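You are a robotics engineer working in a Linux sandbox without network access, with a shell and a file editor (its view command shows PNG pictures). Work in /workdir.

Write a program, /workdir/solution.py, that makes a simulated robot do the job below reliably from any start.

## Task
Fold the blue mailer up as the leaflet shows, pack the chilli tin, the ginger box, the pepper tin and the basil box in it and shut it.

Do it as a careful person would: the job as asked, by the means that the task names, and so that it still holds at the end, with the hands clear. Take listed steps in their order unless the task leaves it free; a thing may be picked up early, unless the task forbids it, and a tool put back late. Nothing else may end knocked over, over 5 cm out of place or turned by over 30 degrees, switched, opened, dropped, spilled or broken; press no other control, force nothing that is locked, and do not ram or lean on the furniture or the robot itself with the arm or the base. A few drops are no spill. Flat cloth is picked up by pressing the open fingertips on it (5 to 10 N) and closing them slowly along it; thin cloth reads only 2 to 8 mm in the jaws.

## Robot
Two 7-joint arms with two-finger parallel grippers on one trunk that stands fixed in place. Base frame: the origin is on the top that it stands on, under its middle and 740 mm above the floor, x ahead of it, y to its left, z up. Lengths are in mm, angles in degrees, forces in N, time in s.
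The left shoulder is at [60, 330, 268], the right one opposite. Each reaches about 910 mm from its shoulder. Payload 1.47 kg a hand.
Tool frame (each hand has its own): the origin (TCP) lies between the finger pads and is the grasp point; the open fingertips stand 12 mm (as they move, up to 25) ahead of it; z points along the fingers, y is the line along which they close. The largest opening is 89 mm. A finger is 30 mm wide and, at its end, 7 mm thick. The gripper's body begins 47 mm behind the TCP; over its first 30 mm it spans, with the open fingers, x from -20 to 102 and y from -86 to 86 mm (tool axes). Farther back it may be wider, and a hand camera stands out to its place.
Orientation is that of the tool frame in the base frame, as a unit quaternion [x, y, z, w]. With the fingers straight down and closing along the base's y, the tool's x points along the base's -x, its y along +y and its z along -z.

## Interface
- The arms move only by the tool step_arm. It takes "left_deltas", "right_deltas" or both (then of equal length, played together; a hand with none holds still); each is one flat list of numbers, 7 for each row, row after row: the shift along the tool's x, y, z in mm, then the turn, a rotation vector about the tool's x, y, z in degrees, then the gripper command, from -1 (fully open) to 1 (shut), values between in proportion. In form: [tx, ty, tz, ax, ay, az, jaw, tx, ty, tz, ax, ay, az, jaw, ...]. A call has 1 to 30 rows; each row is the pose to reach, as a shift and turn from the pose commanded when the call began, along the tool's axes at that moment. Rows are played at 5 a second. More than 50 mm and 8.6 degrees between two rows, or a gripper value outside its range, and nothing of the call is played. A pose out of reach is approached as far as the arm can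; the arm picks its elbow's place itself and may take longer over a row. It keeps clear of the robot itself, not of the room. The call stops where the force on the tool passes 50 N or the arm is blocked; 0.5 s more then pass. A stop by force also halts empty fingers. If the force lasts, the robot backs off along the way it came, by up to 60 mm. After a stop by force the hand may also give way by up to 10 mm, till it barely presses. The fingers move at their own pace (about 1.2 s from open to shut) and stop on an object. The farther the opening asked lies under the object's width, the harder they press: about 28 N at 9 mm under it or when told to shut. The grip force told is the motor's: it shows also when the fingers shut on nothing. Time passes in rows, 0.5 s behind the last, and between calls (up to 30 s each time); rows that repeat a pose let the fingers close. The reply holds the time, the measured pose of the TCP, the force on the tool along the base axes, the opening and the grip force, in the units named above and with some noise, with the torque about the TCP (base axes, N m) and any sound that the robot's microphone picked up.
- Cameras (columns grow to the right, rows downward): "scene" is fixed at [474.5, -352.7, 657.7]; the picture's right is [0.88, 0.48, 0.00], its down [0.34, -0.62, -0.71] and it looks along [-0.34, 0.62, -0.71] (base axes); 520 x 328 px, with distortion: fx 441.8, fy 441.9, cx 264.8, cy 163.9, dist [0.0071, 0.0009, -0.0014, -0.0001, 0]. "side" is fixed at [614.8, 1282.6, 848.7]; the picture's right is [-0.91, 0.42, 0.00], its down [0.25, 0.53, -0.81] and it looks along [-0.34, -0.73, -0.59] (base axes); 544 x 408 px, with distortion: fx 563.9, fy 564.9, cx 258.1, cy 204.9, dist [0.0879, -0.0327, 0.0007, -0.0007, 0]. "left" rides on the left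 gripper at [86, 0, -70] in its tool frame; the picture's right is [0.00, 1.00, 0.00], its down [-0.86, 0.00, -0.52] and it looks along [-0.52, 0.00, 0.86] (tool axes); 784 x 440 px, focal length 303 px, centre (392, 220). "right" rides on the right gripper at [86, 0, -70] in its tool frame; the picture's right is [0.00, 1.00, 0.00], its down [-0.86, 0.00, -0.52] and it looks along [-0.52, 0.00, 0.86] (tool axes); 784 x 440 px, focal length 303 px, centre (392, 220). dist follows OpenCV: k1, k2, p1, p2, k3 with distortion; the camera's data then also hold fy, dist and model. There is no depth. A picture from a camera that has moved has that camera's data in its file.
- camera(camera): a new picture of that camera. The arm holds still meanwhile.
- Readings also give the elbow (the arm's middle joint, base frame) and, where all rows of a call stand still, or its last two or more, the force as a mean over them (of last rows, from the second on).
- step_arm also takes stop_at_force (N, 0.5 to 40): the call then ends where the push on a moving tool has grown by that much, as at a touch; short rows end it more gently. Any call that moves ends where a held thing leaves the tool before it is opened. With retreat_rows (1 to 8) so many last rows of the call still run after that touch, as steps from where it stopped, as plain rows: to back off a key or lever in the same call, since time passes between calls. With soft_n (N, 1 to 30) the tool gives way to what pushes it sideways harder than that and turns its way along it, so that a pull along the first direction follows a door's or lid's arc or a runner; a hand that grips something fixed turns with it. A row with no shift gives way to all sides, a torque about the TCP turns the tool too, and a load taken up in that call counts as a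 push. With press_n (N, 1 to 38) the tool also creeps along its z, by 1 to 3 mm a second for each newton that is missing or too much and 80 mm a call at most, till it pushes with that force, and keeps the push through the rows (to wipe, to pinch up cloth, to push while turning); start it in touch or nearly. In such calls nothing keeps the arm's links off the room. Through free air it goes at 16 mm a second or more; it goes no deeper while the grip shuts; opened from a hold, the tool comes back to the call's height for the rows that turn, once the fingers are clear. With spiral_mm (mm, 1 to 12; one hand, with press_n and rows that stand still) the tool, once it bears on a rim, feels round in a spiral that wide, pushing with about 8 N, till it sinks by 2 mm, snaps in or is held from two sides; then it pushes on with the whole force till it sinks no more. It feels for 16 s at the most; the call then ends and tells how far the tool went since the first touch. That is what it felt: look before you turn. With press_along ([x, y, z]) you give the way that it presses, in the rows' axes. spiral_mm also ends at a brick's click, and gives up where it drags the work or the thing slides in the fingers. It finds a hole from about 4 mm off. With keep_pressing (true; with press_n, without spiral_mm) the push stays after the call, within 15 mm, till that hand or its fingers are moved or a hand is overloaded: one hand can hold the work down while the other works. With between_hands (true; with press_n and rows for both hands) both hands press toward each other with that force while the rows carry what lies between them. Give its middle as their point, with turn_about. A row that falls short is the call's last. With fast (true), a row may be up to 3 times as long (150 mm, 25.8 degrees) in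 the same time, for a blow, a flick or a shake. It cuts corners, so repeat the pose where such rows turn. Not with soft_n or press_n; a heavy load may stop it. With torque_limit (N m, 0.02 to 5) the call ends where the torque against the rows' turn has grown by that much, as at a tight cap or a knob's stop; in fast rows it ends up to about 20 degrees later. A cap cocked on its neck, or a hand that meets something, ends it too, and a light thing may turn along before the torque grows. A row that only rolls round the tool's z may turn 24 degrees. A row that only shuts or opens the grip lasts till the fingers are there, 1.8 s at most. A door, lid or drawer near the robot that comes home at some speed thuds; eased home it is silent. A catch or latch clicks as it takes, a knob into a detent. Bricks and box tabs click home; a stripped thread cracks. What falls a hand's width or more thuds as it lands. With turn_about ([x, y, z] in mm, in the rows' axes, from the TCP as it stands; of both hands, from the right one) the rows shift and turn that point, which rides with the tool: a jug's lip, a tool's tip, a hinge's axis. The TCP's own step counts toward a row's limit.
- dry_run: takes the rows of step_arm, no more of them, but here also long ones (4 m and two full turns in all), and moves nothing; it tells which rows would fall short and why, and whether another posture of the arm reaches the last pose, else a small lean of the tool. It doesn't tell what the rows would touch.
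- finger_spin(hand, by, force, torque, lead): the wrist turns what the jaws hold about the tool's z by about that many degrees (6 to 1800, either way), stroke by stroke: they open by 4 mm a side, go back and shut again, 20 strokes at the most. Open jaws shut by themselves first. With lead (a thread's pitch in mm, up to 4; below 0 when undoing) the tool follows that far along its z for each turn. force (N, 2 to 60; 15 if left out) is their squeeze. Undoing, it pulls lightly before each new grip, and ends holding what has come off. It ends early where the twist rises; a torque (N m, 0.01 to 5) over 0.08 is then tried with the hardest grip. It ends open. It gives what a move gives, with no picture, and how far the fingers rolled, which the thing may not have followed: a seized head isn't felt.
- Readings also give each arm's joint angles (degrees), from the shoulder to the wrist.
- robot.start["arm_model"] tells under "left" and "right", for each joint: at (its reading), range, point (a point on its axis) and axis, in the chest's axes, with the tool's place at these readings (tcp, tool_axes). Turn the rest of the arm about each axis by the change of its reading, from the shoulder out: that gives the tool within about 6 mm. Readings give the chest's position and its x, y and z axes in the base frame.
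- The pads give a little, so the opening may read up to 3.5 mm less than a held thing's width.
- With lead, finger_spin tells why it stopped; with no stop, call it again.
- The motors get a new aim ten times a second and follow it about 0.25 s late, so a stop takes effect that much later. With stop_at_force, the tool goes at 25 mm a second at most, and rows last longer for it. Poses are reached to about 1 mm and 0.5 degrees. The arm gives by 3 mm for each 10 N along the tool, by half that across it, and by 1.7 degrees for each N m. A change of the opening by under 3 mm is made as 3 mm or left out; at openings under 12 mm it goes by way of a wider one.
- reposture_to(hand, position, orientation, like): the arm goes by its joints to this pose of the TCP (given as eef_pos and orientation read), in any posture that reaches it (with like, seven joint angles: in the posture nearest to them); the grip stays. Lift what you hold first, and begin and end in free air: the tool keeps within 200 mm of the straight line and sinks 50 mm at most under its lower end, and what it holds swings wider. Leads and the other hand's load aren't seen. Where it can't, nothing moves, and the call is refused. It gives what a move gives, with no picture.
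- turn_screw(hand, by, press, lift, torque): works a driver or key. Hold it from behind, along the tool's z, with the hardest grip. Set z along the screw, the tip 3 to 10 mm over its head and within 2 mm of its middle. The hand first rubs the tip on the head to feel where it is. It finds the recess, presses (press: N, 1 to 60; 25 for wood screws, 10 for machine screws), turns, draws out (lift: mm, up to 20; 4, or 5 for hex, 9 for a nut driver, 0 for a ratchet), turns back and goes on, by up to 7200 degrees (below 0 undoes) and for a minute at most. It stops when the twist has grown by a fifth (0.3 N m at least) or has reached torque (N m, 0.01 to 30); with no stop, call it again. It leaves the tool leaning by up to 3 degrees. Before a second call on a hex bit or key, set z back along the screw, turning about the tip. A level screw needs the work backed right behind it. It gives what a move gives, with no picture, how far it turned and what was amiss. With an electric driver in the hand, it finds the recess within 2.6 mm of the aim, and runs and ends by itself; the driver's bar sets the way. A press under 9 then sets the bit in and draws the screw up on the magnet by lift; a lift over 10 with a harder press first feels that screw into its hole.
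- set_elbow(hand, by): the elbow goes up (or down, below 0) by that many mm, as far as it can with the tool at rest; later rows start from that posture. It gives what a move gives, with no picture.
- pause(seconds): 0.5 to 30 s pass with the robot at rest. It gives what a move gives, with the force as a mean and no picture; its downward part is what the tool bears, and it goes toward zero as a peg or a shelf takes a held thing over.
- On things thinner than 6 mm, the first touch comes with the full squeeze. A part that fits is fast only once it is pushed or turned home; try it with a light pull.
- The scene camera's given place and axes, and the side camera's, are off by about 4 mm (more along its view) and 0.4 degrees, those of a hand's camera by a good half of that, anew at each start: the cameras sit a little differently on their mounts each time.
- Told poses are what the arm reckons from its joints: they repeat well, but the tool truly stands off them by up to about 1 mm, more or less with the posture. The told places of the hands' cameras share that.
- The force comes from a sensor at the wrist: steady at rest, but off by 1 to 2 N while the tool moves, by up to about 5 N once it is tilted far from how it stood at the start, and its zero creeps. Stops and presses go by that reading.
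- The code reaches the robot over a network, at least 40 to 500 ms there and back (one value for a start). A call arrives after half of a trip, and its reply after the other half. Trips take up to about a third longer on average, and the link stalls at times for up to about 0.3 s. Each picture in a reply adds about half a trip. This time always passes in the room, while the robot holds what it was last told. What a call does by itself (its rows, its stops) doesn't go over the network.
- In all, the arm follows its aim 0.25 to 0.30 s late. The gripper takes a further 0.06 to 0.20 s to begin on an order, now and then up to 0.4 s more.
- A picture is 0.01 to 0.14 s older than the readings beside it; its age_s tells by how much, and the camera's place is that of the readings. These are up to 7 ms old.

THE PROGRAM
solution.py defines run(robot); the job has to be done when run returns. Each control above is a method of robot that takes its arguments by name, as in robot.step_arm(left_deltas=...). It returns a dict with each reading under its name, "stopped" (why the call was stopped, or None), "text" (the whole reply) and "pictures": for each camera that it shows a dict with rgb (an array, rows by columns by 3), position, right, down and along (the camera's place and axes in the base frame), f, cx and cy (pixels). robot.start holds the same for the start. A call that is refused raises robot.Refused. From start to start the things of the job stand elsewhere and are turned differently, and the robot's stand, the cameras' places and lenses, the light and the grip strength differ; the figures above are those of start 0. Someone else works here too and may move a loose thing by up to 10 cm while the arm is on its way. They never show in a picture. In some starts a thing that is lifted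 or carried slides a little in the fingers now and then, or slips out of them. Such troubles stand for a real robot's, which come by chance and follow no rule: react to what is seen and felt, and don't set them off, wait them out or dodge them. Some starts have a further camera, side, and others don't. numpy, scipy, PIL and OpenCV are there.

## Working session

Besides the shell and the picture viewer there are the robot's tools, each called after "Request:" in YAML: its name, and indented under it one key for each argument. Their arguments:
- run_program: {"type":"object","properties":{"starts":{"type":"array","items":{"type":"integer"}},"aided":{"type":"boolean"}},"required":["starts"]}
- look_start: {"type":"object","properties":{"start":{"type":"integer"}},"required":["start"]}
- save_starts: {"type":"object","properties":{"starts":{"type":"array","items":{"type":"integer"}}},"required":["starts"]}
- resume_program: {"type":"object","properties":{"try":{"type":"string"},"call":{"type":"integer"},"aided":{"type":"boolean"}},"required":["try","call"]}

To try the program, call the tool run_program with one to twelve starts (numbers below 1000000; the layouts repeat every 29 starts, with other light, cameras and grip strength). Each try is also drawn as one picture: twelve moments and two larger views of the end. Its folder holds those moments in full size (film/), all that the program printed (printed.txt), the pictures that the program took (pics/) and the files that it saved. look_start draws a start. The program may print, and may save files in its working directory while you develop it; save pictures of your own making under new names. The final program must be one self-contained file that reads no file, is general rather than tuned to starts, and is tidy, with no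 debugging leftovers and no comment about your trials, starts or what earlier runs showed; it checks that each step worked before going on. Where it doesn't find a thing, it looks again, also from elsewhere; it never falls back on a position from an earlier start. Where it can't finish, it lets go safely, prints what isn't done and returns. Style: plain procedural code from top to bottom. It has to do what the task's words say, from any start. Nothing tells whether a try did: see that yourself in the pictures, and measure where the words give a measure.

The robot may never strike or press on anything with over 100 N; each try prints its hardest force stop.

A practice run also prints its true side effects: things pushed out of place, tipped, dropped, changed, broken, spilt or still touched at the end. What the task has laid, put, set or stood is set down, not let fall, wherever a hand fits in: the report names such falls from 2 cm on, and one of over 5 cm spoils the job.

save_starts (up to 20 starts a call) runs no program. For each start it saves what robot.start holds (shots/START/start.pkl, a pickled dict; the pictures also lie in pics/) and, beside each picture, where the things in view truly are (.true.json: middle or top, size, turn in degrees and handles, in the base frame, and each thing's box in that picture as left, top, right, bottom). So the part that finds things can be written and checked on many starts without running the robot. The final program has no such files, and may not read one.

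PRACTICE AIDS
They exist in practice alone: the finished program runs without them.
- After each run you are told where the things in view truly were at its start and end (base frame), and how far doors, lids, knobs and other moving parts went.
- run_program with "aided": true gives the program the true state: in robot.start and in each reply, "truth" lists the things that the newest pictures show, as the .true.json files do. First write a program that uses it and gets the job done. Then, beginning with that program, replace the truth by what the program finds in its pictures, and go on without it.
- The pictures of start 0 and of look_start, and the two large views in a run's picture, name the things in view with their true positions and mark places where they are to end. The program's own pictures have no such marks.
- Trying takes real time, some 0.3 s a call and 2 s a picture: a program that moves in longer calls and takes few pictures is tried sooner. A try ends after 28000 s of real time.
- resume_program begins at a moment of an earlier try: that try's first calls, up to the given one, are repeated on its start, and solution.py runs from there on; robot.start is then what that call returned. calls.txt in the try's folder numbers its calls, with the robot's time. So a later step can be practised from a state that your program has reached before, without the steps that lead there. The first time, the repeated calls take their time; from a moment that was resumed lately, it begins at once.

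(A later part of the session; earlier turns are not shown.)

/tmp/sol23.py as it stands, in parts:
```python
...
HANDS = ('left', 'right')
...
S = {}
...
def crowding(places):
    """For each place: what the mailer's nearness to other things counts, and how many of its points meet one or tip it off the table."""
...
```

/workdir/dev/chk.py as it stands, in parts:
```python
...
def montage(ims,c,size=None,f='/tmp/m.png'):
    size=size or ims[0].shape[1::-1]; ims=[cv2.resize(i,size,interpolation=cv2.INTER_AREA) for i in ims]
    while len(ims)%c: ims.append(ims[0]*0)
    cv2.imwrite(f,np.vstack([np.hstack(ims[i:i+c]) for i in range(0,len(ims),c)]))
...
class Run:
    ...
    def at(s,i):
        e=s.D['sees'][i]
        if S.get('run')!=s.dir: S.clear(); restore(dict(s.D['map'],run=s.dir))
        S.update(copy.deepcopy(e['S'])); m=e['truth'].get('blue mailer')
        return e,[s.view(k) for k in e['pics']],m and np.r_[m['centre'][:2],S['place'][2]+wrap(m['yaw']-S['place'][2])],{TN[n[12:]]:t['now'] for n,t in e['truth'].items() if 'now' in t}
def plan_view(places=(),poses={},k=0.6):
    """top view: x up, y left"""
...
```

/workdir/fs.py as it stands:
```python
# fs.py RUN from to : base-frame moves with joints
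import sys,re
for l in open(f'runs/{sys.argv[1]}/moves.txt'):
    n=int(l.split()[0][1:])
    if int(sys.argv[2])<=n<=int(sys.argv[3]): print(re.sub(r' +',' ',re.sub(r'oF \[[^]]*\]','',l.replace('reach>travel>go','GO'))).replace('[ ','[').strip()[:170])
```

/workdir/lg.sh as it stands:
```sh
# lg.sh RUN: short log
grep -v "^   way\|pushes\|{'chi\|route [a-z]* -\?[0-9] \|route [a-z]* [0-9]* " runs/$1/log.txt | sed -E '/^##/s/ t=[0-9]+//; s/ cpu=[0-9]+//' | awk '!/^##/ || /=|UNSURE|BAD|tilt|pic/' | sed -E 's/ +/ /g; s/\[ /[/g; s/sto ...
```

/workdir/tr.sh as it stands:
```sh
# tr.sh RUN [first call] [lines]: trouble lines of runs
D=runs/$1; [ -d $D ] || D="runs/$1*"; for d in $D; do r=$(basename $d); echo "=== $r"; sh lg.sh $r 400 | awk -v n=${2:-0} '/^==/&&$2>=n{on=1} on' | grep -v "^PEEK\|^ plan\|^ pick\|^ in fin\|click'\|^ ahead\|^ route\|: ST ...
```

Request:
run_program:
  starts: [203,211,224,229,7,28,219,214,223,216]
  aided: true

```text
start 203: the program ran to its end; ended at 924 s after 642 calls; force stops 0; side effects: none; picture: runs/077_start203/film.png
truly, at the start (base frame, mm): blue mailer middle [214.0, 170.0, 2.0], turned 56.0 degrees; chilli tin middle [342.0, 600.0, 15.0], turned 97.0 degrees; blue mailer inside top [211.0, 172.0, 3.0], turned 56.0 degrees; ginger box middle [262.0, 590.0, 15.0], turned 97.0 degrees; pepper tin middle [183.0, 580.0, 15.0], turned 97.0 degrees; basil box middle [103.0, 570.0, 15.0], turned 97.0 degrees; green napkin middle [203.0, 836.0, 18.0], its own corners [[233.0, 820.0, 1.0], [243.0, 941.0, 10.0], [107.0, 831.0, 51.0], [133.0, 759.0, 1.0]], 30% lying open; blue checked towel middle [-76.0, 843.0, 16.0], its own corners [[58.0, 832.0, 1.0], [13.0, 906.0, 5.0], [-216.0, 831.0, 3.0], [-114.0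, 706.0, 1.0]], 30% lying open; blue mailer front wall middle [291.0, 119.0, 2.0], turned to 0.0 degrees (shut 90.0, open 0.0); blue mailer right front ear middle [361.0, 226.0, 2.0], turned to -0.0 degrees (shut 90.0, open 0.0); blue mailer left front ear middle [220.0, 13.0, 2.0], turned to -0.0 degrees (shut 90.0, open 0.0); white parts tray middle [223.0, 585.0, 6.0], turned 97.0 degrees; blue mailer right outer wall middle [289.0, 283.0, 2.0], turned to 0.0 degrees (shut 90.0, open 0.0); blue mailer left outer wall middle [139.0, 58.0, 2.0], turned to 0.0 degrees (shut 90.0, open 0.0); blue mailer right wall top middle [308.0, 312.0, 2.0], turned to 0.0 degrees (shut 90.0, open 0.0); blue mailer left wall top middle [120.0, 29.0, 2.0], turned to 0.0 degrees (shut 90.0, open 0.0)
truly, at the end (base frame, mm): blue mailer middle [332.0, 24.0, 2.0], turned -88.0 degrees; chilli tin middle [368.0, -30.0, 14.0], turned -85.0 degrees; ginger box middle [364.0, 59.0, 14.0], turned -88.0 degrees; pepper tin middle [309.0, -32.0, 14.0], turned -87.0 degrees; basil box middle [308.0, 59.0, 14.0], turned -88.0 degrees; blue mailer left wall top middle [329.0, 124.0, 65.0], turned to 87.9 degrees (shut 90.0, open 0.0); blue mailer right wall top middle [335.0, -76.0, 64.0], turned to 92.9 degrees (shut 90.0, open 0.0); blue mailer lid middle [333.0, 24.0, 62.0], turned to 91.5 degrees (shut 90.0, open 0.0); blue mailer left lid wing middle [330.0, 116.0, 39.0], turned to 89.1 degrees (shut 90.0, open 0.0); blue mailer right lid wing middle [336.0, -69.0, 39.0], turned to 88.8 degrees (shut 90.0, open 0.0); blue mailer left back ear middle [363.0, 125.0, 31.0], turned to 89.5 degrees (shut 90.0, open 0.0); blue mailer left inner wall middle [329.0, 120.0, 34.0], turned to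 91.5 degrees (shut 90.0, open 0.0); blue mailer right back ear middle [369.0, -75.0, 31.0], turned to 89.6 degrees (shut 90.0, open 0.0); blue mailer right outer wall middle [335.0, -80.0, 33.0], turned to 89.6 degrees (shut 90.0, open 0.0); blue mailer left outer wall middle [329.0, 127.0, 33.0], turned to 89.6 degrees (shut 90.0, open 0.0); blue mailer right inner wall middle [335.0, -73.0, 33.0], turned to 86.6 degrees (shut 90.0, open 0.0)
truly, parts that move: blue mailer front wall turns from 90 (shut) to 0 (open) degrees: 0 at the start, 0 to 143 on the way, 89.4 at the end; blue mailer right front ear turns from 90 (shut) to 0 (open) degrees: -0 at the start, -18.1 to 150.2 on the way, 89.5 at the end; blue mailer left front ear turns from 90 (shut) to 0 (open) degrees: -0 at the start, -18.1 to 151.6 on the way, 89.6 at the end; blue mailer right outer wall turns from 90 (shut) to 0 (open) degrees: 0 at the start, -0.1 to 90.4 on the way, 89.6 at the end; blue mailer left outer wall turns from 90 (shut) to 0 (open) degrees: 0 at the start, 0 to 90.4 on the way, 89.6 at the end; blue mailer right wall top turns from 90 (shut) to 0 (open) degrees: 0 at the start, -0.3 to 93 on the way, 92.9 at the end; blue mailer left wall top turns from 90 (shut) to 0 (open) degrees: 0 at the start, 0 to 88 on the way, 87.9 at the end; blue mailer right inner wall turns from 90 (shut) to 0 (open) degrees: 0 at the start, 0 to 106.7 on the way, 86.6 at the end

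start 211: the program ran to its end; ended at 942 s after 593 calls; force stops 0; side effects: none; picture: runs/077_start211/film.png
truly, at the start (base frame, mm): blue mailer middle [214.0, 189.0, 2.0], turned 81.0 degrees; chilli tin middle [326.0, 564.0, 15.0], turned 79.0 degrees; blue mailer inside top [210.0, 190.0, 3.0], turned 81.0 degrees; ginger box middle [248.0, 580.0, 15.0], turned 79.0 degrees; pepper tin middle [169.0, 595.0, 15.0], turned 79.0 degrees; basil box middle [91.0, 611.0, 15.0], turned 79.0 degrees; green napkin middle [203.0, 836.0, 18.0], its own corners [[233.0, 820.0, 1.0], [243.0, 941.0, 10.0], [107.0, 831.0, 51.0], [133.0, 759.0, 1.0]], 30% lying open; blue mailer left front ear middle [283.0, 49.0, 2.0], turned to -0.0 degrees (shut 90.0, open 0.0); blue checked towel middle [-77.0, 843.0, 16.0], its own corners [[58.0, 832.0, 1.0], [13.0, 906.0, 5.0], [-216.0, 831.0, 3.0], [-114.0, 706.0, 1.0]], 30% lying open; blue mailer front wall middle [305.0, 174.0, 2.0], turned to 0.0 degrees (shut 90.0, open 0.0); white parts tray middle [208.0, 588.0, 6.0], turned 79.0 degrees; blue mailer left outer wall middle [192.0, 56.0, 2.0], turned to 0.0 degrees (shut 90.0, open 0.0); blue mailer left wall top middle [186.0, 22.0, 2.0], turned to 0.0 degrees (shut 90.0, open 0.0); blue mailer left inner wall middle [180.0, -12.0, 2.0], turned to 0.0 degrees (shut 90.0, open 0.0); blue mailer right front ear middle [325.0, 300.0, 2.0], turned to -0.0 degrees (shut 90.0, open 0.0); blue mailer left back ear middle [103.0, 79.0, 2.0], turned to 0.0 degrees (shut 90.0, open 0.0)
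truly, at the end (base frame, mm): blue mailer middle [319.0, 16.0, 2.0], turned -88.0 degrees; chilli tin middle [352.0, -35.0, 14.0], turned -88.0 degrees; blue mailer inside top [323.0, 16.0, 3.0], turned -88.0 degrees; ginger box middle [346.0, 51.0, 14.0], turned 92.0 degrees; pepper tin middle [296.0, -40.0, 14.0], turned -88.0 degrees; basil box middle [292.0, 49.0, 14.0], turned 91.0 degrees; blue mailer right wall top middle [322.0, -84.0, 64.0], turned to 93.9 degrees (shut 90.0, open 0.0); blue mailer left wall top middle [316.0, 116.0, 65.0], turned to 80.2 degrees (shut 90.0, open 0.0); blue mailer lid middle [320.0, 16.0, 62.0], turned to 91.4 degrees (shut 90.0, open 0.0); blue mailer left lid wing middle [317.0, 108.0, 39.0], turned to 89.1 degrees (shut 90.0, open 0.0); blue mailer right lid wing middle [323.0, -77.0, 39.0], turned to 88.0 degrees (shut 90.0, open 0.0); blue mailer left back ear middle [350.0, 117.0, 31.0], turned to 89.6 degrees (shut 90.0, open 0.0); blue mailer right back ear middle [356.0, -83.0, 31.0], turned to 89.6 degrees (shut 90.0, open 0.0); blue mailer left inner wall middle [316.0, 112.0, 35.0], turned to 99.0 degrees (shut 90.0, open 0.0); blue mailer right outer wall middle [322.0, -88.0, 33.0], turned to 89.6 degrees (shut 90.0, open 0.0); blue mailer right inner wall middle [322.0, -81.0, 33.0], turned to 86.4 degrees (shut 90.0, open 0.0)
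truly, parts that move: blue mailer left front ear turns from 90 (shut) to 0 (open) degrees: -0 at the start, -13.4 to 151.1 on the way, 89.6 at the end; blue mailer front wall turns from 90 (shut) to 0 (open) degrees: 0 at the start, 0 to 141.3 on the way, 89.4 at the end; blue mailer left outer wall turns from 90 (shut) to 0 (open) degrees: 0 at the start, -0.5 to 90.4 on the way, 89.6 at the end; blue mailer left wall top turns from 90 (shut) to 0 (open) degrees: 0 at the start, 0 to 80.3 on the way, 80.2 at the end; blue mailer left inner wall turns from 90 (shut) to 0 (open) degrees: 0 at the start, 0 to 108.9 on the way, 99 at the end; blue mailer right front ear turns from 90 (shut) to 0 (open) degrees: -0 at the start, -13.4 to 150.7 on the way, 89.5 at the end; blue mailer left back ear turns from 90 (shut) to 0 (open) degrees: 0 at the start, -0.9 to 141.9 on the way, 89.6 at the end; blue mailer right outer wall turns from 90 (shut) to 0 (open) degrees: 0 at the start, 0 to 90.4 on the way, 89.6 at the end

start 224: the program ran to its end; ended at 1198 s after 766 calls; force stops 0; side effects: none; picture: runs/077_start224/film.png
truly, at the start (base frame, mm): blue mailer middle [168.0, 130.0, 2.0], turned 110.0 degrees; chilli tin middle [40.0, 517.0, 15.0], turned -100.0 degrees; blue mailer inside top [164.0, 129.0, 3.0], turned 110.0 degrees; ginger box middle [118.0, 503.0, 15.0], turned -100.0 degrees; pepper tin middle [197.0, 489.0, 15.0], turned -100.0 degrees; basil box middle [276.0, 475.0, 15.0], turned -100.0 degrees; blue mailer left front ear middle [297.0, 41.0, 2.0], turned to -0.0 degrees (shut 90.0, open 0.0); green napkin middle [153.0, 786.0, 18.0], its own corners [[183.0, 770.0, 1.0], [193.0, 891.0, 10.0], [57.0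, 781.0, 51.0], [83.0, 709.0, 1.0]], 30% lying open; blue mailer front wall middle [255.0, 161.0, 2.0], turned to 0.0 degrees (shut 90.0, open 0.0); blue mailer left wall top middle [225.0, -30.0, 2.0], turned to 0.0 degrees (shut 90.0, open 0.0); blue mailer left outer wall middle [213.0, 3.0, 2.0], turned to 0.0 degrees (shut 90.0, open 0.0); blue mailer left inner wall middle [237.0, -62.0, 2.0], turned to 0.0 degrees (shut 90.0, open 0.0); blue checked towel middle [-127.0, 793.0, 16.0], its own corners [[8.0, 782.0, 1.0], [-37.0, 856.0, 5.0], [-266.0, 781.0, 3.0], [-164.0, 656.0, 1.0]], 30% lying open; white parts tray middle [158.0, 496.0, 6.0], turned -100.0 degrees; blue mailer right front ear middle [211.0, 281.0, 2.0], turned to -0.0 degrees (shut 90.0, open 0.0); blue mailer left back ear middle [124.0, -21.0, 2.0], turned to 0.0 degrees (shut 90.0, open 0.0)
truly, at the end (base frame, mm): blue mailer left wall top middle [340.0, 69.0, 65.0], turned to 80.6 degrees (shut 90.0, open 0.0); blue mailer left lid wing middle [332.0, 69.0, 39.0], turned to 89.1 degrees (shut 90.0, open 0.0); blue mailer left inner wall middle [336.0, 69.0, 35.0], turned to 98.6 degrees (shut 90.0, open 0.0); blue mailer left outer wall middle [343.0, 69.0, 33.0], turned to 89.6 degrees (shut 90.0, open 0.0); blue mailer lid middle [240.0, 71.0, 62.0], turned to 91.4 degrees (shut 90.0, open 0.0); blue mailer front wall middle [242.0, 134.0, 33.0], turned to 89.4 degrees (shut 90.0, open 0.0); blue mailer tuck flap middle [242.0, 130.0, 32.0], turned to 88.2 degrees (shut 90.0, open 0.0); blue mailer back wall middle [238.0, 11.0, 33.0], turned to 90.8 degrees (shut 90.0, open 0.0); blue mailer right wall top middle [140.0, 75.0, 65.0], turned to 84.8 degrees (shut 90.0, open 0.0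); blue mailer right lid wing middle [148.0, 74.0, 39.0], turned to 89.1 degrees (shut 90.0, open 0.0); blue mailer right inner wall middle [144.0, 75.0, 34.0], turned to 94.5 degrees (shut 90.0, open 0.0); blue mailer right outer wall middle [137.0, 75.0, 33.0], turned to 89.6 degrees (shut 90.0, open 0.0)
truly, parts that move: blue mailer left front ear turns from 90 (shut) to 0 (open) degrees: -0 at the start, -16 to 150.6 on the way, 89.6 at the end; blue mailer front wall turns from 90 (shut) to 0 (open) degrees: 0 at the start, 0 to 142.2 on the way, 89.4 at the end; blue mailer left wall top turns from 90 (shut) to 0 (open) degrees: 0 at the start, 0 to 80.6 on the way, 80.6 at the end; blue mailer left outer wall turns from 90 (shut) to 0 (open) degrees: 0 at the start, -0.7 to 90.4 on the way, 89.6 at the end; blue mailer left inner wall turns from 90 (shut) to 0 (open) degrees: 0 at the start, 0 to 108.8 on the way, 98.6 at the end; blue mailer right front ear turns from 90 (shut) to 0 (open) degrees: -0 at the start, -16 to 153.4 on the way, 89.5 at the end; blue mailer left back ear turns from 90 (shut) to 0 (open) degrees: 0 at the start, -0.9 to 144 on the way, 89.5 at the end; blue mailer right outer wall turns from 90 (shut) to 0 (open) degrees: 0 at the start, -0.8 to 90.4 on the way, 89.6 at the end

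start 229: the program ran to its end; ended at 1080 s after 713 calls; force stops 0; side effects: none; picture: runs/077_start229/film.png
truly, at the start (base frame, mm): blue mailer middle [256.0, 196.0, 2.0], turned 84.0 degrees; chilli tin middle [348.0, 570.0, 15.0], turned 79.0 degrees; blue mailer inside top [252.0, 197.0, 3.0], turned 84.0 degrees; ginger box middle [269.0, 586.0, 15.0], turned 79.0 degrees; pepper tin middle [191.0, 602.0, 15.0], turned 79.0 degrees; basil box middle [113.0, 618.0, 15.0], turned 79.0 degrees; blue mailer left front ear middle [335.0, 60.0, 2.0], turned to -0.0 degrees (shut 90.0, open 0.0); blue mailer front wall middle [349.0, 187.0, 2.0], turned to 0.0 degrees (shut 90.0, open 0.0); green napkin middle [203.0, 836.0, 18.0], its own corners [[233.0, 820.0, 1.0], [243.0, 941.0, 10.0], [107.0, 831.0, 51.0], [133.0, 759.0, 1.0]], 30% lying open; blue mailer left wall top middle [239.0, 27.0, 2.0], turned to 0.0 degrees (shut 90.0, open 0.0); blue mailer left outer wall middle [243.0, 62.0, 2.0], turned to 0.0 degrees (shut 90.0, open 0.0); blue checked towel middle [-76.0, 843.0, 16.0], its own corners [[58.0, 832.0, 1.0], [13.0, 906.0, 5.0], [-216.0, 831.0, 3.0], [-114.0, 706.0, 1.0]], 30% lying open; blue mailer left inner wall middle [236.0, -7.0, 2.0], turned to 0.0 degrees (shut 90.0, open 0.0); white parts tray middle [230.0, 594.0, 6.0], turned 79.0 degrees; blue mailer right front ear middle [360.0, 314.0, 2.0], turned to -0.0 degrees (shut 90.0, open 0.0); blue mailer left back ear middle [152.0, 79.0, 2.0], turned to 0.0 degrees (shut 90.0, open 0.0)
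truly, at the end (base frame, mm): blue mailer left wall top middle [321.0, 141.0, 65.0], turned to 80.5 degrees (shut 90.0, open 0.0); blue mailer right wall top middle [329.0, -59.0, 64.0], turned to 93.4 degrees (shut 90.0, open 0.0); blue mailer lid middle [326.0, 41.0, 62.0], turned to 91.3 degrees (shut 90.0, open 0.0); blue mailer left lid wing middle [322.0, 133.0, 39.0], turned to 89.1 degrees (shut 90.0, open 0.0); blue mailer left inner wall middle [321.0, 137.0, 35.0], turned to 98.8 degrees (shut 90.0, open 0.0); blue mailer right lid wing middle [329.0, -52.0, 39.0], turned to 88.2 degrees (shut 90.0, open 0.0); blue mailer left outer wall middle [321.0, 144.0, 33.0], turned to 89.6 degrees (shut 90.0, open 0.0); blue mailer right outer wall middle [329.0, -62.0, 33.0], turned to 89.6 degrees (shut 90.0, open 0.0); blue mailer back wall middle [386.0, 44.0, 33.0], turned to 90.9 degrees (shut 90.0, open 0.0); blue mailer right inner wall middle [329.0, -56.0, 33.0], turned to 86.7 degrees (shut 90.0, open 0.0); blue mailer tuck flap middle [266.0, 39.0, 32.0], turned to 88.3 degrees (shut 90.0, open 0.0); blue mailer front wall middle [263.0, 39.0, 33.0], turned to 89.4 degrees (shut 90.0, open 0.0)
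truly, parts that move: blue mailer left front ear turns from 90 (shut) to 0 (open) degrees: -0 at the start, -12.9 to 149.1 on the way, 89.6 at the end; blue mailer front wall turns from 90 (shut) to 0 (open) degrees: 0 at the start, 0 to 141.1 on the way, 89.4 at the end; blue mailer left wall top turns from 90 (shut) to 0 (open) degrees: 0 at the start, 0 to 80.5 on the way, 80.5 at the end; blue mailer left outer wall turns from 90 (shut) to 0 (open) degrees: 0 at the start, -0.8 to 90.4 on the way, 89.6 at the end; blue mailer left inner wall turns from 90 (shut) to 0 (open) degrees: 0 at the start, 0 to 109.5 on the way, 98.8 at the end; blue mailer right front ear turns from 90 (shut) to 0 (open) degrees: -0 at the start, -12.9 to 152.5 on the way, 89.6 at the end; blue mailer left back ear turns from 90 (shut) to 0 (open) degrees: 0 at the start, -1 to 143.5 on the way, 89.6 at the end; blue mailer right outer wall turns from 90 (shut) to 0 (open) degrees: 0 at the start, -0.1 to 90.4 on the way, 89.6 at the end

start 7: the program ran to its end; ended at 1062 s after 638 calls; force stops 0; side effects: none; picture: runs/077_start7/film.png
truly, at the start (base frame, mm): blue mailer middle [311.0, 229.0, 2.0], turned 95.0 degrees; chilli tin middle [60.0, 570.0, 15.0], turned -91.0 degrees; blue mailer inside top [307.0, 229.0, 3.0], turned 95.0 degrees; ginger box middle [140.0, 569.0, 15.0], turned -91.0 degrees; pepper tin middle [220.0, 568.0, 15.0], turned -91.0 degrees; basil box middle [300.0, 568.0, 15.0], turned -91.0 degrees; blue checked towel middle [-26.0, 893.0, 16.0], its own corners [[108.0, 882.0, 1.0], [63.0, 956.0, 5.0], [-166.0, 881.0, 3.0], [-64.0, 756.0, 1.0]], 30% lying open; blue mailer left front ear middle [414.0, 110.0,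 2.0], turned to -0.0 degrees (shut 90.0, open 0.0); white parts tray middle [180.0, 569.0, 6.0], turned -91.0 degrees; blue mailer left wall top middle [326.0, 60.0, 2.0], turned to 0.0 degrees (shut 90.0, open 0.0); blue mailer left inner wall middle [329.0, 26.0, 2.0], turned to 0.0 degrees (shut 90.0, open 0.0); blue mailer left outer wall middle [323.0, 95.0, 2.0], turned to 0.0 degrees (shut 90.0, open 0.0); green napkin middle [253.0, 886.0, 18.0], its own corners [[283.0, 870.0, 1.0], [293.0, 991.0, 10.0], [157.0, 881.0, 51.0], [183.0, 809.0, 1.0]], 30% lying open; blue mailer left back ear middle [231.0, 94.0, 2.0], turned to 0.0 degrees (shut 90.0, open 0.0); blue mailer front wall middle [404.0, 237.0, 2.0], turned to 0.0 degrees (shut 90.0, open 0.0); blue mailer back wall middle [219.0, 221.0, 2.0], turned to -0.0 degrees (shut 90.0, open 0.0)
truly, at the end (base frame, mm): blue mailer middle [339.0, 88.0, 2.0], turned -159.0 degrees; blue mailer left wall top middle [433.0, 123.0, 65.0], turned to 80.8 degrees (shut 90.0, open 0.0); blue mailer left lid wing middle [426.0, 120.0, 39.0], turned to 89.1 degrees (shut 90.0, open 0.0); blue mailer lid middle [340.0, 87.0, 62.0], turned to 91.5 degrees (shut 90.0, open 0.0); blue mailer left inner wall middle [430.0, 122.0, 35.0], turned to 98.5 degrees (shut 90.0, open 0.0); blue mailer left outer wall middle [436.0, 124.0, 33.0], turned to 89.6 degrees (shut 90.0, open 0.0); blue mailer front wall middle [318.0, 145.0, 33.0], turned to 89.4 degrees (shut 90.0, open 0.0); blue mailer left back ear middle [445.0, 92.0, 31.0], turned to 89.6 degrees (shut 90.0, open 0.0); blue mailer tuck flap middle [319.0, 143.0, 32.0], turned to 88.1 degrees (shut 90.0, open 0.0); blue mailer back wall middle [361.0, 31.0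, 33.0], turned to 90.7 degrees (shut 90.0, open 0.0); blue mailer right wall top middle [246.0, 52.0, 64.0], turned to 92.6 degrees (shut 90.0, open 0.0); blue mailer right inner wall middle [249.0, 53.0, 33.0], turned to 87.6 degrees (shut 90.0, open 0.0); blue mailer right outer wall middle [243.0, 51.0, 33.0], turned to 89.6 degrees (shut 90.0, open 0.0)
truly, parts that move: blue mailer left front ear turns from 90 (shut) to 0 (open) degrees: -0 at the start, -13.8 to 151.3 on the way, 89.6 at the end; blue mailer left wall top turns from 90 (shut) to 0 (open) degrees: 0 at the start, -0.3 to 80.8 on the way, 80.8 at the end; blue mailer left inner wall turns from 90 (shut) to 0 (open) degrees: 0 at the start, 0 to 109.3 on the way, 98.5 at the end; blue mailer left outer wall turns from 90 (shut) to 0 (open) degrees: 0 at the start, -0.2 to 90.4 on the way, 89.6 at the end; blue mailer left back ear turns from 90 (shut) to 0 (open) degrees: 0 at the start, -4.2 to 142.4 on the way, 89.6 at the end; blue mailer front wall turns from 90 (shut) to 0 (open) degrees: 0 at the start, 0 to 141.5 on the way, 89.4 at the end; blue mailer back wall turns from 90 (shut) to 0 (open) degrees: -0 at the start, -0 to 92.2 on the way, 90.7 at the end; blue mailer left lid wing turns from 90 (shut) to 0 (open) degrees: 0 at the start, 0 to 145.5 on the way, 89.1 at the end

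start 28: the program ran to its end; ended at 1827 s after 957 calls; force stops 0; side effects: none; picture: runs/077_start28/film.png
truly, at the start (base frame, mm): blue mailer middle [149.0, -129.0, 2.0], turned -75.0 degrees; chilli tin middle [161.0, -551.0, 15.0], turned -69.0 degrees; blue mailer inside top [152.0, -128.0, 3.0], turned -75.0 degrees; ginger box middle [235.0, -522.0, 15.0], turned -69.0 degrees; pepper tin middle [310.0, -493.0, 15.0], turned -69.0 degrees; basil box middle [384.0, -463.0, 15.0], turned -69.0 degrees; mailer leaflet middle [543.0, -30.0, 133.0], turned -69.0 degrees; blue mailer tuck flap middle [412.0, -60.0, 2.0], turned to -0.0 degrees (shut 90.0, open 0.0); blue mailer lid middle [327.0, -83.0, 2.0], turned to -0.0 degrees (shut 90.0, open 0.0); blue mailer right lid wing middle [357.0, -194.0, 2.0], turned to 0.0 degrees (shut 90.0, open 0.0); blue mailer left lid wing middle [299.0, 29.0, 2.0], turned to 0.0 degrees (shut 90.0, open 0.0); green napkin middle [148.0, -786.0, 18.0], its own corners [[117.0, -770.0, 1.0], [107.0, -891.0, 10.0], [243.0, -781.0, 51.0], [218.0, -709.0, 1.0]], 30% lying open; blue mailer back wall middle [239.0, -106.0, 2.0], turned to -0.0 degrees (shut 90.0, open 0.0); blue mailer right back ear middle [270.0, -229.0, 2.0], turned to 0.0 degrees (shut 90.0, open 0.0); blue mailer left back ear middle [205.0, 17.0, 2.0], turned to 0.0 degrees (shut 90.0, open 0.0); blue mailer right outer wall middle [183.0, -260.0, 2.0], turned to 0.0 degrees (shut 90.0, open 0.0)
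truly, at the end (base frame, mm): blue mailer middle [366.0, -247.0, 2.0], turned -35.0 degrees; blue mailer right wall top middle [448.0, -306.0, 65.0], turned to 79.9 degrees (shut 90.0, open 0.0); blue mailer lid middle [367.0, -247.0, 62.0], turned to 91.3 degrees (shut 90.0, open 0.0); blue mailer right lid wing middle [442.0, -301.0, 39.0], turned to 89.1 degrees (shut 90.0, open 0.0); blue mailer right inner wall middle [445.0, -303.0, 35.0], turned to 99.3 degrees (shut 90.0, open 0.0); blue mailer right outer wall middle [451.0, -307.0, 33.0], turned to 89.6 degrees (shut 90.0, open 0.0); blue mailer back wall middle [402.0, -198.0, 33.0], turned to 90.9 degrees (shut 90.0, open 0.0); blue mailer tuck flap middle [332.0, -295.0, 32.0], turned to 88.3 degrees (shut 90.0, open 0.0); blue mailer front wall middle [331.0, -298.0, 33.0], turned to 89.4 degrees (shut 90.0, open 0.0); blue mailer left wall top middle [285.0, -189.0, 65.0], turned to 78.9 degrees (shut 90.0, open 0.0); blue mailer left lid wing middle [291.0, -193.0, 39.0], turned to 89.1 degrees (shut 90.0, open 0.0); blue mailer left inner wall middle [288.0, -192.0, 35.0], turned to 100.3 degrees (shut 90.0, open 0.0); blue mailer left outer wall middle [282.0, -187.0, 33.0], turned to 89.7 degrees (shut 90.0, open 0.0); mailer leaflet middle [550.0, -50.0, 133.0], turned -67.0 degrees; white parts tray middle [272.0, -507.0, 6.0], turned -69.0 degrees
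truly, parts that move: blue mailer tuck flap turns from 90 (shut) to 0 (open) degrees: -0 at the start, -0 to 121.7 on the way, 88.3 at the end; blue mailer lid turns from 90 (shut) to 0 (open) degrees: -0 at the start, -3.4 to 91.3 on the way, 91.3 at the end; blue mailer right lid wing turns from 90 (shut) to 0 (open) degrees: 0 at the start, -3.4 to 149.3 on the way, 89.1 at the end; blue mailer left lid wing turns from 90 (shut) to 0 (open) degrees: 0 at the start, -0.8 to 150.2 on the way, 89.1 at the end; blue mailer back wall turns from 90 (shut) to 0 (open) degrees: -0 at the start, -0 to 137.3 on the way, 90.9 at the end; blue mailer right back ear turns from 90 (shut) to 0 (open) degrees: 0 at the start, -4.1 to 143.2 on the way, 89.6 at the end; blue mailer left back ear turns from 90 (shut) to 0 (open) degrees: 0 at the start, -1 to 142.7 on the way, 89.6 at the end; blue mailer right outer wall turns from 90 (shut) to 0 (open) degrees: 0 at the start, -0.1 to 90.4 on the way, 89.6 at the end

start 219: the program ran to its end; ended at 796 s after 272 calls; force stops 0; side effects: parcel on the floor; picture: runs/077_start219/film.png
truly, at the start (base frame, mm): blue mailer middle [286.0, 195.0, 2.0], turned 115.0 degrees; chilli tin middle [30.0, 615.0, 15.0], turned -89.0 degrees; blue mailer inside top [282.0, 194.0, 3.0], turned 115.0 degrees; ginger box middle [110.0, 616.0, 15.0], turned -89.0 degrees; pepper tin middle [190.0, 618.0, 15.0], turned -89.0 degrees; basil box middle [270.0, 620.0, 15.0], turned -89.0 degrees; blue mailer left front ear middle [423.0, 120.0, 2.0], turned to -0.0 degrees (shut 90.0, open 0.0); blue mailer left inner wall middle [373.0, 11.0, 2.0], turned to 0.0 degrees (shut 90.0, open 0.0); blue mailer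 left wall top middle [359.0, 42.0, 2.0], turned to 0.0 degrees (shut 90.0, open 0.0); blue mailer left outer wall middle [344.0, 73.0, 2.0], turned to 0.0 degrees (shut 90.0, open 0.0); blue mailer left back ear middle [258.0, 41.0, 2.0], turned to 0.0 degrees (shut 90.0, open 0.0); blue mailer front wall middle [370.0, 235.0, 2.0], turned to 0.0 degrees (shut 90.0, open 0.0); green napkin middle [203.0, 836.0, 18.0], its own corners [[233.0, 820.0, 1.0], [243.0, 941.0, 10.0], [107.0, 831.0, 51.0], [133.0, 759.0, 1.0]], 30% lying open; white parts tray middle [150.0, 617.0, 6.0], turned -89.0 degrees; blue checked towel middle [-76.0, 843.0, 16.0], its own corners [[58.0, 832.0, 1.0], [13.0, 906.0, 5.0], [-216.0, 831.0, 3.0], [-114.0, 706.0, 1.0]], 30% lying open; blue mailer back wall middle [202.0, 155.0, 2.0], turned to -0.0 degrees (shut 90.0, open 0.0)
truly, at the end (base frame, mm): blue mailer middle [408.0, 149.0, -704.0], turned -57.0 degrees; chilli tin middle [30.0, 615.0, 15.0], turned -89.0 degrees; blue mailer inside top [412.0, 151.0, -705.0], turned -57.0 degrees; ginger box middle [110.0, 616.0, 15.0], turned -89.0 degrees; pepper tin middle [190.0, 618.0, 15.0], turned -89.0 degrees; basil box middle [270.0, 620.0, 15.0], turned -89.0 degrees
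truly, parts that move: blue mailer left front ear turns from 90 (shut) to 0 (open) degrees: -0 at the start, -14.9 to -0 on the way, -0.7 at the end; blue mailer left inner wall turns from 90 (shut) to 0 (open) degrees: 0 at the start, 0 to 0 on the way, -0 at the end; blue mailer left wall top turns from 90 (shut) to 0 (open) degrees: 0 at the start, 0 to 0 on the way, -0 at the end; blue mailer left outer wall turns from 90 (shut) to 0 (open) degrees: 0 at the start, 0 to 0.3 on the way, 0 at the end; blue mailer left back ear turns from 90 (shut) to 0 (open) degrees: 0 at the start, 0 to 0.4 on the way, 0.3 at the end; blue mailer front wall turns from 90 (shut) to 0 (open) degrees: 0 at the start, 0 to 142 on the way, 74.8 at the end; blue mailer back wall turns from 90 (shut) to 0 (open) degrees: -0 at the start, -0 to 72.5 on the way, 29.1 at the end; blue mailer left lid wing turns from 90 (shut) to 0 (open) degrees: 0 at the start, 0 to 0 on the way, 0 at the end

start 214: the program ran to its end; ended at 1136 s after 701 calls; force stops 0; side effects: none; picture: runs/077_start214/film.png
truly, at the start (base frame, mm): blue mailer middle [111.0, -209.0, 2.0], turned -46.0 degrees; chilli tin middle [291.0, -513.0, 15.0], turned -57.0 degrees; blue mailer inside top [114.0, -206.0, 3.0], turned -46.0 degrees; ginger box middle [358.0, -469.0, 15.0], turned -57.0 degrees; pepper tin middle [425.0, -425.0, 15.0], turned -57.0 degrees; basil box middle [492.0, -382.0, 15.0], turned -57.0 degrees; mailer leaflet middle [442.0, 63.0, 133.0], turned -52.0 degrees; blue mailer tuck flap middle [307.0, -20.0, 2.0], turned to -0.0 degrees (shut 90.0, open 0.0); blue mailer right lid wing middle [324.0, -163.0, 2.0], turned to 0.0 degrees (shut 90.0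, open 0.0); blue mailer lid middle [244.0, -81.0, 2.0], turned to -0.0 degrees (shut 90.0, open 0.0); blue mailer left lid wing middle [164.0, 3.0, 2.0], turned to 0.0 degrees (shut 90.0, open 0.0); blue mailer right back ear middle [265.0, -237.0, 2.0], turned to 0.0 degrees (shut 90.0, open 0.0); blue mailer back wall middle [178.0, -144.0, 2.0], turned to -0.0 degrees (shut 90.0, open 0.0); white parts tray middle [391.0, -447.0, 6.0], turned -57.0 degrees
truly, at the end (base frame, mm): blue mailer middle [43.0, -143.0, 2.0], turned 30.0 degrees; chilli tin middle [292.0, -516.0, 15.0], turned -56.0 degrees; blue mailer inside top [41.0, -139.0, 3.0], turned 30.0 degrees; ginger box middle [359.0, -472.0, 15.0], turned -56.0 degrees; pepper tin middle [425.0, -427.0, 15.0], turned -56.0 degrees; basil box middle [491.0, -383.0, 15.0], turned -56.0 degrees; blue mailer right inner wall middle [221.0, -42.0, 2.0], turned to -0.0 degrees (shut 90.0, open 0.0); white parts tray middle [392.0, -450.0, 6.0], turned -56.0 degrees; blue mailer right wall top middle [191.0, -59.0, 2.0], turned to -0.0 degrees (shut 90.0, open 0.0); mailer leaflet middle [442.0, 63.0, 133.0], turned -52.0 degrees; blue mailer right outer wall middle [160.0, -76.0, 2.0], turned to 0.0 degrees (shut 90.0, open 0.0); blue mailer right back ear middle [109.0, 0.0, 2.0], turned to 0.0 degrees (shut 90.0, open 0.0); blue mailer right front ear middle [199.0, -159.0, 2.0], turned to -0.0 degrees (shut 90.0, open 0.0); blue mailer right lid wing middle [52.0, 76.0, 2.0], turned to 0.0 degrees (shut 90.0, open 0.0); blue mailer back wall middle [-3.0, -62.0, 2.0], turned to 0.0 degrees (shut 90.0, open 0.0); blue mailer front wall middle [89.0, -223.0, 2.0], turned to -0.1 degrees (shut 90.0, open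 0.0)
truly, parts that move: blue mailer tuck flap turns from 90 (shut) to 0 (open) degrees: -0 at the start, -0.1 to -0 on the way, -0 at the end; blue mailer right lid wing turns from 90 (shut) to 0 (open) degrees: 0 at the start, 0 to 0 on the way, 0 at the end; blue mailer lid turns from 90 (shut) to 0 (open) degrees: -0 at the start, -0 to -0 on the way, 0 at the end; blue mailer left lid wing turns from 90 (shut) to 0 (open) degrees: 0 at the start, 0 to 0 on the way, 0 at the end; blue mailer right back ear turns from 90 (shut) to 0 (open) degrees: 0 at the start, 0 to 0 on the way, 0 at the end; blue mailer back wall turns from 90 (shut) to 0 (open) degrees: -0 at the start, -0 to -0 on the way, 0 at the end; blue mailer right outer wall turns from 90 (shut) to 0 (open) degrees: 0 at the start, 0 to 0 on the way, 0 at the end; blue mailer right wall top turns from 90 (shut) to 0 (open) degrees: 0 at the start, 0 to 0 on the way, -0 at the end

start 223: the program ran to its end; ended at 1123 s after 794 calls; force stops 0; side effects: none; picture: runs/077_start223/film.png
truly, at the start (base frame, mm): blue mailer middle [153.0, -122.0, 2.0], turned 12.0 degrees; chilli tin middle [482.0, 87.0, 15.0], turned 28.0 degrees; blue mailer inside top [152.0, -118.0, 3.0], turned 12.0 degrees; ginger box middle [445.0, 157.0, 15.0], turned 28.0 degrees; pepper tin middle [407.0, 228.0, 15.0], turned 28.0 degrees; basil box middle [369.0, 298.0, 15.0], turned 28.0 degrees; blue mailer right inner wall middle [352.0, -80.0, 2.0], turned to 0.0 degrees (shut 90.0, open 0.0); blue mailer right wall top middle [319.0, -87.0, 2.0], turned to 0.0 degrees (shut 90.0, open 0.0); white parts tray middle [426.0, 193.0, 6.0], turned 28.0 degrees; green napkin middle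 [593.0, 377.0, 18.0], its own corners [[603.0, 344.0, 1.0], [696.0, 423.0, 10.0], [522.0, 441.0, 51.0], [489.0, 373.0, 1.0]], 30% lying open; blue mailer right outer wall middle [285.0, -94.0, 2.0], turned to 0.0 degrees (shut 90.0, open 0.0); blue mailer right front ear middle [296.0, -186.0, 2.0], turned to -0.0 degrees (shut 90.0, open 0.0); blue mailer right back ear middle [258.0, -6.0, 2.0], turned to 0.0 degrees (shut 90.0, open 0.0); blue checked towel middle [400.0, 580.0, 16.0], its own corners [[488.0, 477.0, 1.0], [509.0, 560.0, 5.0], [294.0, 670.0, 3.0], [277.0, 510.0, 1.0]], 30% lying open; blue mailer front wall middle [172.0, -213.0, 2.0], turned to 0.0 degrees (shut 90.0, open 0.0); blue mailer right lid wing middle [227.0, 83.0, 2.0], turned to 0.0 degrees (shut 90.0, open 0.0)
truly, at the end (base frame, mm): blue mailer right wall top middle [368.0, -32.0, 65.0], turned to 80.5 degrees (shut 90.0, open 0.0); blue mailer right lid wing middle [360.0, -33.0, 39.0], turned to 89.1 degrees (shut 90.0, open 0.0); blue mailer lid middle [268.0, -43.0, 62.0], turned to 91.2 degrees (shut 90.0, open 0.0); blue mailer right inner wall middle [364.0, -33.0, 35.0], turned to 98.8 degrees (shut 90.0, open 0.0); blue mailer right outer wall middle [371.0, -32.0, 33.0], turned to 89.6 degrees (shut 90.0, open 0.0); blue mailer front wall middle [275.0, -104.0, 33.0], turned to 89.3 degrees (shut 90.0, open 0.0); blue mailer tuck flap middle [274.0, -101.0, 32.0], turned to 88.4 degrees (shut 90.0, open 0.0); blue mailer back wall middle [261.0, 18.0, 33.0], turned to 91.0 degrees (shut 90.0, open 0.0); white parts tray middle [424.0, 196.0, 6.0], turned 28.0 degrees; blue mailer left wall top middle [168.0, -54.0, 65.0], turned to 81.8 degrees (shut 90.0, open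 0.0); blue mailer left lid wing middle [176.0, -52.0, 39.0], turned to 89.1 degrees (shut 90.0, open 0.0); blue mailer left inner wall middle [172.0, -53.0, 35.0], turned to 97.5 degrees (shut 90.0, open 0.0); blue mailer left outer wall middle [165.0, -54.0, 33.0], turned to 89.6 degrees (shut 90.0, open 0.0); green napkin middle [593.0, 377.0, 18.0], its own corners [[603.0, 344.0, 1.0], [696.0, 423.0, 10.0], [522.0, 441.0, 51.0], [489.0, 373.0, 1.0]], 30% lying open
truly, parts that move: blue mailer right inner wall turns from 90 (shut) to 0 (open) degrees: 0 at the start, 0 to 109.5 on the way, 98.8 at the end; blue mailer right wall top turns from 90 (shut) to 0 (open) degrees: 0 at the start, 0 to 83.9 on the way, 80.5 at the end; blue mailer right outer wall turns from 90 (shut) to 0 (open) degrees: 0 at the start, -0.9 to 90.1 on the way, 89.6 at the end; blue mailer right front ear turns from 90 (shut) to 0 (open) degrees: -0 at the start, -16.4 to 150.3 on the way, 89.6 at the end; blue mailer right back ear turns from 90 (shut) to 0 (open) degrees: 0 at the start, -0.9 to 141.5 on the way, 89.5 at the end; blue mailer front wall turns from 90 (shut) to 0 (open) degrees: 0 at the start, 0 to 142.3 on the way, 89.3 at the end; blue mailer right lid wing turns from 90 (shut) to 0 (open) degrees: 0 at the start, -1.3 to 148.2 on the way, 89.1 at the end; blue mailer back wall turns from 90 (shut) to 0 (open) degrees: -0 at the start, -0 to 91.9 on the way, 91 at the end

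start 216: the program ran to its end; ended at 938 s after 572 calls; force stops 0; side effects: none; picture: runs/077_start216/film.png
truly, at the start (base frame, mm): blue mailer middle [245.0, 150.0, 2.0], turned 90.0 degrees; chilli tin middle [90.0, 545.0, 15.0], turned -74.0 degrees; blue mailer inside top [241.0, 150.0, 3.0], turned 90.0 degrees; ginger box middle [167.0, 568.0, 15.0], turned -74.0 degrees; pepper tin middle [244.0, 590.0, 15.0], turned -74.0 degrees; basil box middle [320.0, 612.0, 15.0], turned -74.0 degrees; green napkin middle [203.0, 836.0, 18.0], its own corners [[233.0, 820.0, 1.0], [243.0, 941.0, 10.0], [107.0, 831.0, 51.0], [133.0, 759.0, 1.0]], 30% lying open; blue checked towel middle [-76.0, 843.0, 16.0], its own corners [[58.0, 832.0, 1.0], [13.0, 906.0, 5.0], [-216.0, 831.0, 3.0], [-114.0, 706.0, 1.0]], 30% lying open; blue mailer left front ear middle [337.0, 23.0, 2.0], turned to -0.0 degrees (shut 90.0, open 0.0); white parts tray middle [205.0, 579.0, 6.0], turned -74.0 degrees; blue mailer front wall middle [338.0, 150.0, 2.0], turned to 0.0 degrees (shut 90.0, open 0.0); blue mailer left outer wall middle [245.0, 15.0, 2.0], turned to 0.0 degrees (shut 90.0, open 0.0); blue mailer left wall top middle [245.0, -19.0, 2.0], turned to 0.0 degrees (shut 90.0, open 0.0); blue mailer left inner wall middle [245.0, -54.0, 2.0], turned to 0.0 degrees (shut 90.0, open 0.0); blue mailer right front ear middle [337.0, 278.0, 2.0], turned to -0.0 degrees (shut 90.0, open 0.0); blue mailer left back ear middle [153.0, 23.0, 2.0], turned to 0.0 degrees (shut 90.0, open 0.0)
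truly, at the end (base frame, mm): blue mailer middle [332.0, 45.0, 2.0], turned -88.0 degrees; chilli tin middle [362.0, -8.0, 14.0], turned 92.0 degrees; blue mailer inside top [336.0, 45.0, 3.0], turned -88.0 degrees; ginger box middle [361.0, 79.0, 14.0], turned 93.0 degrees; pepper tin middle [307.0, -12.0, 14.0], turned 92.0 degrees; basil box middle [306.0, 78.0, 14.0], turned 91.0 degrees; blue mailer left wall top middle [330.0, 145.0, 65.0], turned to 80.1 degrees (shut 90.0, open 0.0); blue mailer right wall top middle [335.0, -55.0, 65.0], turned to 80.6 degrees (shut 90.0, open 0.0); blue mailer lid middle [333.0, 45.0, 62.0], turned to 91.4 degrees (shut 90.0, open 0.0); blue mailer left lid wing middle [330.0, 137.0, 39.0], turned to 89.1 degrees (shut 90.0, open 0.0); blue mailer left inner wall middle [330.0, 141.0, 35.0], turned to 99.1 degrees (shut 90.0, open 0.0); blue mailer left back ear middle [363.0, 146.0, 31.0], turned to 89.6 degrees (shut 90.0, open 0.0); blue mailer right lid wing middle [335.0, -47.0, 39.0], turned to 89.1 degrees (shut 90.0, open 0.0); blue mailer left outer wall middle [330.0, 148.0, 33.0], turned to 89.6 degrees (shut 90.0, open 0.0); blue mailer right outer wall middle [335.0, -59.0, 33.0], turned to 89.6 degrees (shut 90.0, open 0.0); blue mailer right back ear middle [369.0, -54.0, 31.0], turned to 89.6 degrees (shut 90.0, open 0.0)
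truly, parts that move: blue mailer left front ear turns from 90 (shut) to 0 (open) degrees: -0 at the start, -13.5 to 152.1 on the way, 89.6 at the end; blue mailer front wall turns from 90 (shut) to 0 (open) degrees: 0 at the start, 0 to 141.4 on the way, 89.4 at the end; blue mailer left outer wall turns from 90 (shut) to 0 (open) degrees: 0 at the start, -0.2 to 90.4 on the way, 89.6 at the end; blue mailer left wall top turns from 90 (shut) to 0 (open) degrees: 0 at the start, 0 to 80.1 on the way, 80.1 at the end; blue mailer left inner wall turns from 90 (shut) to 0 (open) degrees: 0 at the start, 0 to 109 on the way, 99.1 at the end; blue mailer right front ear turns from 90 (shut) to 0 (open) degrees: -0 at the start, -13.5 to 149.3 on the way, 89.5 at the end; blue mailer left back ear turns from 90 (shut) to 0 (open) degrees: 0 at the start, -1 to 142.3 on the way, 89.6 at the end; blue mailer right outer wall turns from 90 (shut) to 0 (open) degrees: 0 at the start, 0 to 90.4 on the way, 89.6 at the end
```

```bash
cd /workdir && for s in 203 211 224 229 7 223 216; do echo "--- $s"; grep -h "NO SIDE" runs/077_start$s/log.txt; sh tr.sh 077_start$s | cut -c1-170 | head -14; done; echo; sh lg.sh 077_start219 900 | cut -c1-170 | head -50
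```

```text
--- 203
NO SIDE CAMERA
=== 077_start203
== 623 t=893 shut_lid 
end 642 924.1 105
--- 211
NO SIDE CAMERA
=== 077_start211
== 573 t=908 shut_lid 
end 593 941.6 143
--- 224
=== 077_start224
== 442 t=713 pack chilli tin
 bring out 20 -130 [38. 517.7 79.5 25.9] [18. 657.7 0. ] 20.0
== 495 t=794 pack ginger box
 bring out 20 -112 [117.5 503.4 80.6 26.6] [257.5 623.4 60. ] 20.0
== 743 t=1156 shut_lid 
end 766 1196.9 198
--- 229
=== 077_start229
== 34 t=40 raise_front 
raise front: the left arm fell short
== 692 t=1043 shut_lid 
end 713 1078.9 156
--- 7
=== 077_start7
== 617 t=1018 shut_lid 
end 638 1059.9 125
--- 223
=== 077_start223
== 770 t=1082 shut_lid 
end 794 1122.2 200
--- 216
NO SIDE CAMERA
=== 077_start216
== 554 t=903 shut_lid 
end 572 937.1 126

== 0 survey 
== 33 t=36 raise_front 
 plan 14 left (([-45, 44, 28.]), 0) [3]
## 59 see2 [-0.1 0.1 -0. ] front=18/19
## 68 see3 [-0.2 0.2 0. ] front=79/78
== 68 t=115 crease_back 
 plan 37 left (([64, 102, 31.]), 45) [1]
## 107 see7 [-0.3 -0.6 -0.2] back=31/31
== 107 t=186 raise_front 
 plan 23 left (([45, 44, 28.]), 180) [1]
## 130 see9 [-0.4 1. -0.2] front=79/79
== 130 t=220 raise_back 
 plan 22 right (([-214, 0, 28.]), 180) [0]
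 #155 t=251 l press_down>reach>travel>go>swing tip [-214.1 0.6 60.9] F [-0.3 -0. -0.3] oF [0.2 0.1 0. ] op 72.4 ['heard: thud']
## 160 see13 [-134.6 -186.8 -62.9] s42.6 1/568 UNSURE BAD tilt 33 
## 165 see14 [-134.6 -186.3 -63. ] s52.0 0/751 UNSURE BAD tilt 33 
## 170 see15 [-132.5 -182.8 -59.1] s14.2 7/735 UNSURE BAD tilt 33 
## 175 see16 [-128.1 -185.8 -63.2] s52.0 0/858 UNSURE BAD tilt 33 
raise back: the mailer cannot be made out
== 180 t=273 raise_back 1
## 184 see17 [-131.1 -182. -53.2] s21.5 6/843 UNSURE BAD tilt 33 front=78 back=28 lid=-4
## 189 see18 [-130.7 -181.8 -53.3] s23.7 6/696 UNSURE BAD tilt 33 front=78 back=28 lid=-4
## 194 see19 [-134.2 -180.3 -56.9] s33.1 3/666 UNSURE BAD tilt 33 front=78 back=31
## 199 see20 [-134.3 -180.1 -56.7] s37.3 1/742 UNSURE BAD tilt 33 front=78 back=31
raise back: the mailer cannot be made out
== 204 t=405 raise_back 2
## 208 see21 [-127.7 -183.9 -60.7] s16.6 7/757 UNSURE BAD tilt 33 front=78 back=29
## 213 see22 [-132.5 -182.8 -59.1] s18.7 7/671 UNSURE BAD tilt 33 front=78 back=30
## 218 see23 [-130.8 -182.2 -53.4] s18.3 6/688 UNSURE BAD tilt 33 front=78 back=28 lid=-4
## 223 see24 [-130.3 -181.7 -53.7] s21.8 9/744 UNSURE BAD tilt 33 front=78 back=28 lid=-4
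raise back: the mailer cannot be made out
== 228 t=536 raise_back 3
## 232 see25 [-133.8 -180. -56.2] s33.0 2/743 UNSURE BAD tilt 33 front=78 back=31
## 237 see26 [-133.8 -180. -56.3] s34.3 3/672 UNSURE BAD tilt 33 front=78 back=31
## 242 see27 [-133.1 -183.2 -60.1] s29.4 5/681 UNSURE BAD tilt 33 front=78 back=30
## 247 see28 [-130.5 -186.2 -62.1] s52.0 0/765 UNSURE BAD tilt 33 front=78 back=29
raise back: the mailer cannot be made out
== 252 t=668 raise_back 4
## 256 see29 [-130. -181. -53.6] s21.0 7/744 UNSURE BAD tilt 33 front=78 back=28 lid=-4
## 261 see30 [-130.7 -181.2 -53.5] s32.1 4/693 UNSURE BAD tilt 33 front=78 back=28 lid=-4
## 266 see31 [-134.2 -180.4 -56.9] s33.0 2/670 UNSURE BAD tilt 33 front=78 back=31
## 271 see32 [-133.8 -180. -56.4] s32.9 2/742 UNSURE BAD tilt 33 front=78 back=31
raise back: the mailer cannot be made out
FAILED raise back
end 272 796.1 1018
```

```bash
cd /workdir && export OMP_NUM_THREADS=1 OPENBLAS_NUM_THREADS=1 && awk '/^== 130/{f=1} f{print} /see13/{exit}' runs/077_start219/log.txt | tr -s ' ' | cut -c1-200; python fs.py 077_start219 136 157; python - <<'E'
exec(open('dev/chk.py').read())
R=Run('077_start219')
e,V,pl,A=R.at(12)
print(pl,A, S['place'],crowding(pl[None]))
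im=plan_view([pl],{h:S['aim'][h] for h in HANDS})
montage([im]+[np.uint8(np.clip(v['rgb'][...,::-1]*1.25,0,255)) for v in V],3,(500,350))
E
```

```text
== 130 t=220 cpu=62 raise_back 
 way 7666 6745 18 15 2 [272.6 -32. 243.8] 63
## 138 see10 t=233 [293.1 -32.2 243.8] [ 0.1 0.8 -0.2] s0.6 582/601 
## 147 see11 t=242 [294.1 -32.1 243.8] [ 0.1 -0.1 -0.2] s0.6 520/567 
## 152 see12 t=244 [272.3 -32.2 243.9] [ 0.3 -0.2 -0.1] s0.6 531/575 
 plan 22 right (array([-214., 0., 28.]), 180) [0]
 #155 t=251 l press_down>reach>travel>go>swing tip [-214.1 0.6 60.9] F [-0.3 -0. -0.3] oF [0.2 0.1 0. ] op 72.4 ['heard: thud']
## 160 see13 t=253 [273.4 -37.8 240.1] [-134.6 -186.8 -62.9] s42.6 1/568 UNSURE BAD tilt 33 
#139 t=235 l prepare>carry>pinch_front>GO tip [-71.7 -77.1 80.3] F [-0.3 -0. 0.2] op 46.0 [52 -15 1 155 0 39 -62]
#140 t=238 l prepare>carry>pinch_front tip [-71.7 -76.7 30. ] F [-0.6 -0.2 -0.2] op 46.0 [52 -6 1 157 0 28 -62]
#141 t=240 l prepare>carry>pinch_front tip [-72.3 -61.4 29.4] F [-0.5 -0.3 0. ] op 2.9 g25 [51 -3 0 154 0 29 -63]
#142 t=241 l prepare>carry>pinch_front>squeeze tip [-72.3 -61.4 29.5] F [-0.2 -0.3 -0.2] op 2.9 g25 [51 -3 0 154 0 29 -63]
#143 t=242 l prepare>carry>pinch_front tip [-72.1 -61.2 29.1] F [-0.2 -0.7 1.8] op 2.9 g25 [51 -3 0 154 0 28 -63]
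#148 t=244 l prepare>carry tip [-62.2 -81.5 29.2] F [-2.2 -0.7 4.6] op 2.9 g25 [52 -6 2 157 0 28 -61]
#153 t=247 l let_go tip [-72.3 -90. 28.9] F [-0.3 -0.4 0. ] op 72.4 [53 -8 4 162 1 26 -59]
#154 t=248 l let_go>rise tip [-71.9 -90.3 106.2] F [-0.4 -0.5 -0.1] op 72.4 [54 -23 4 158 1 45 -59]
#155 t=251 l press_down>GO>swing tip [-214.1 0.6 60.9] F [-0.3 -0. -0.3] op 72.4 ['heard: thud'] [24 -6 4 151 1 34 92]
#156 t=253 l press_down>GO tip [-213.7 -0.2 27.6] F [-0.6 -0.3 -0.5] op 0.0 g8 [24 -1 4 152 0 29 92]
[272. -32. 244.] {'left front ear': -0.7, 'front': 90.0, 'left outer': 0.1, 'left top': -0.0, 'left inner': -0.0, 'left back ear': 0.3, 'lid': -0.6, 'back': 29.4, 'flap': -0.0, 'right wing': 0.6} [272.6 -32.  243.8] (array([0.]), array([0]))
```

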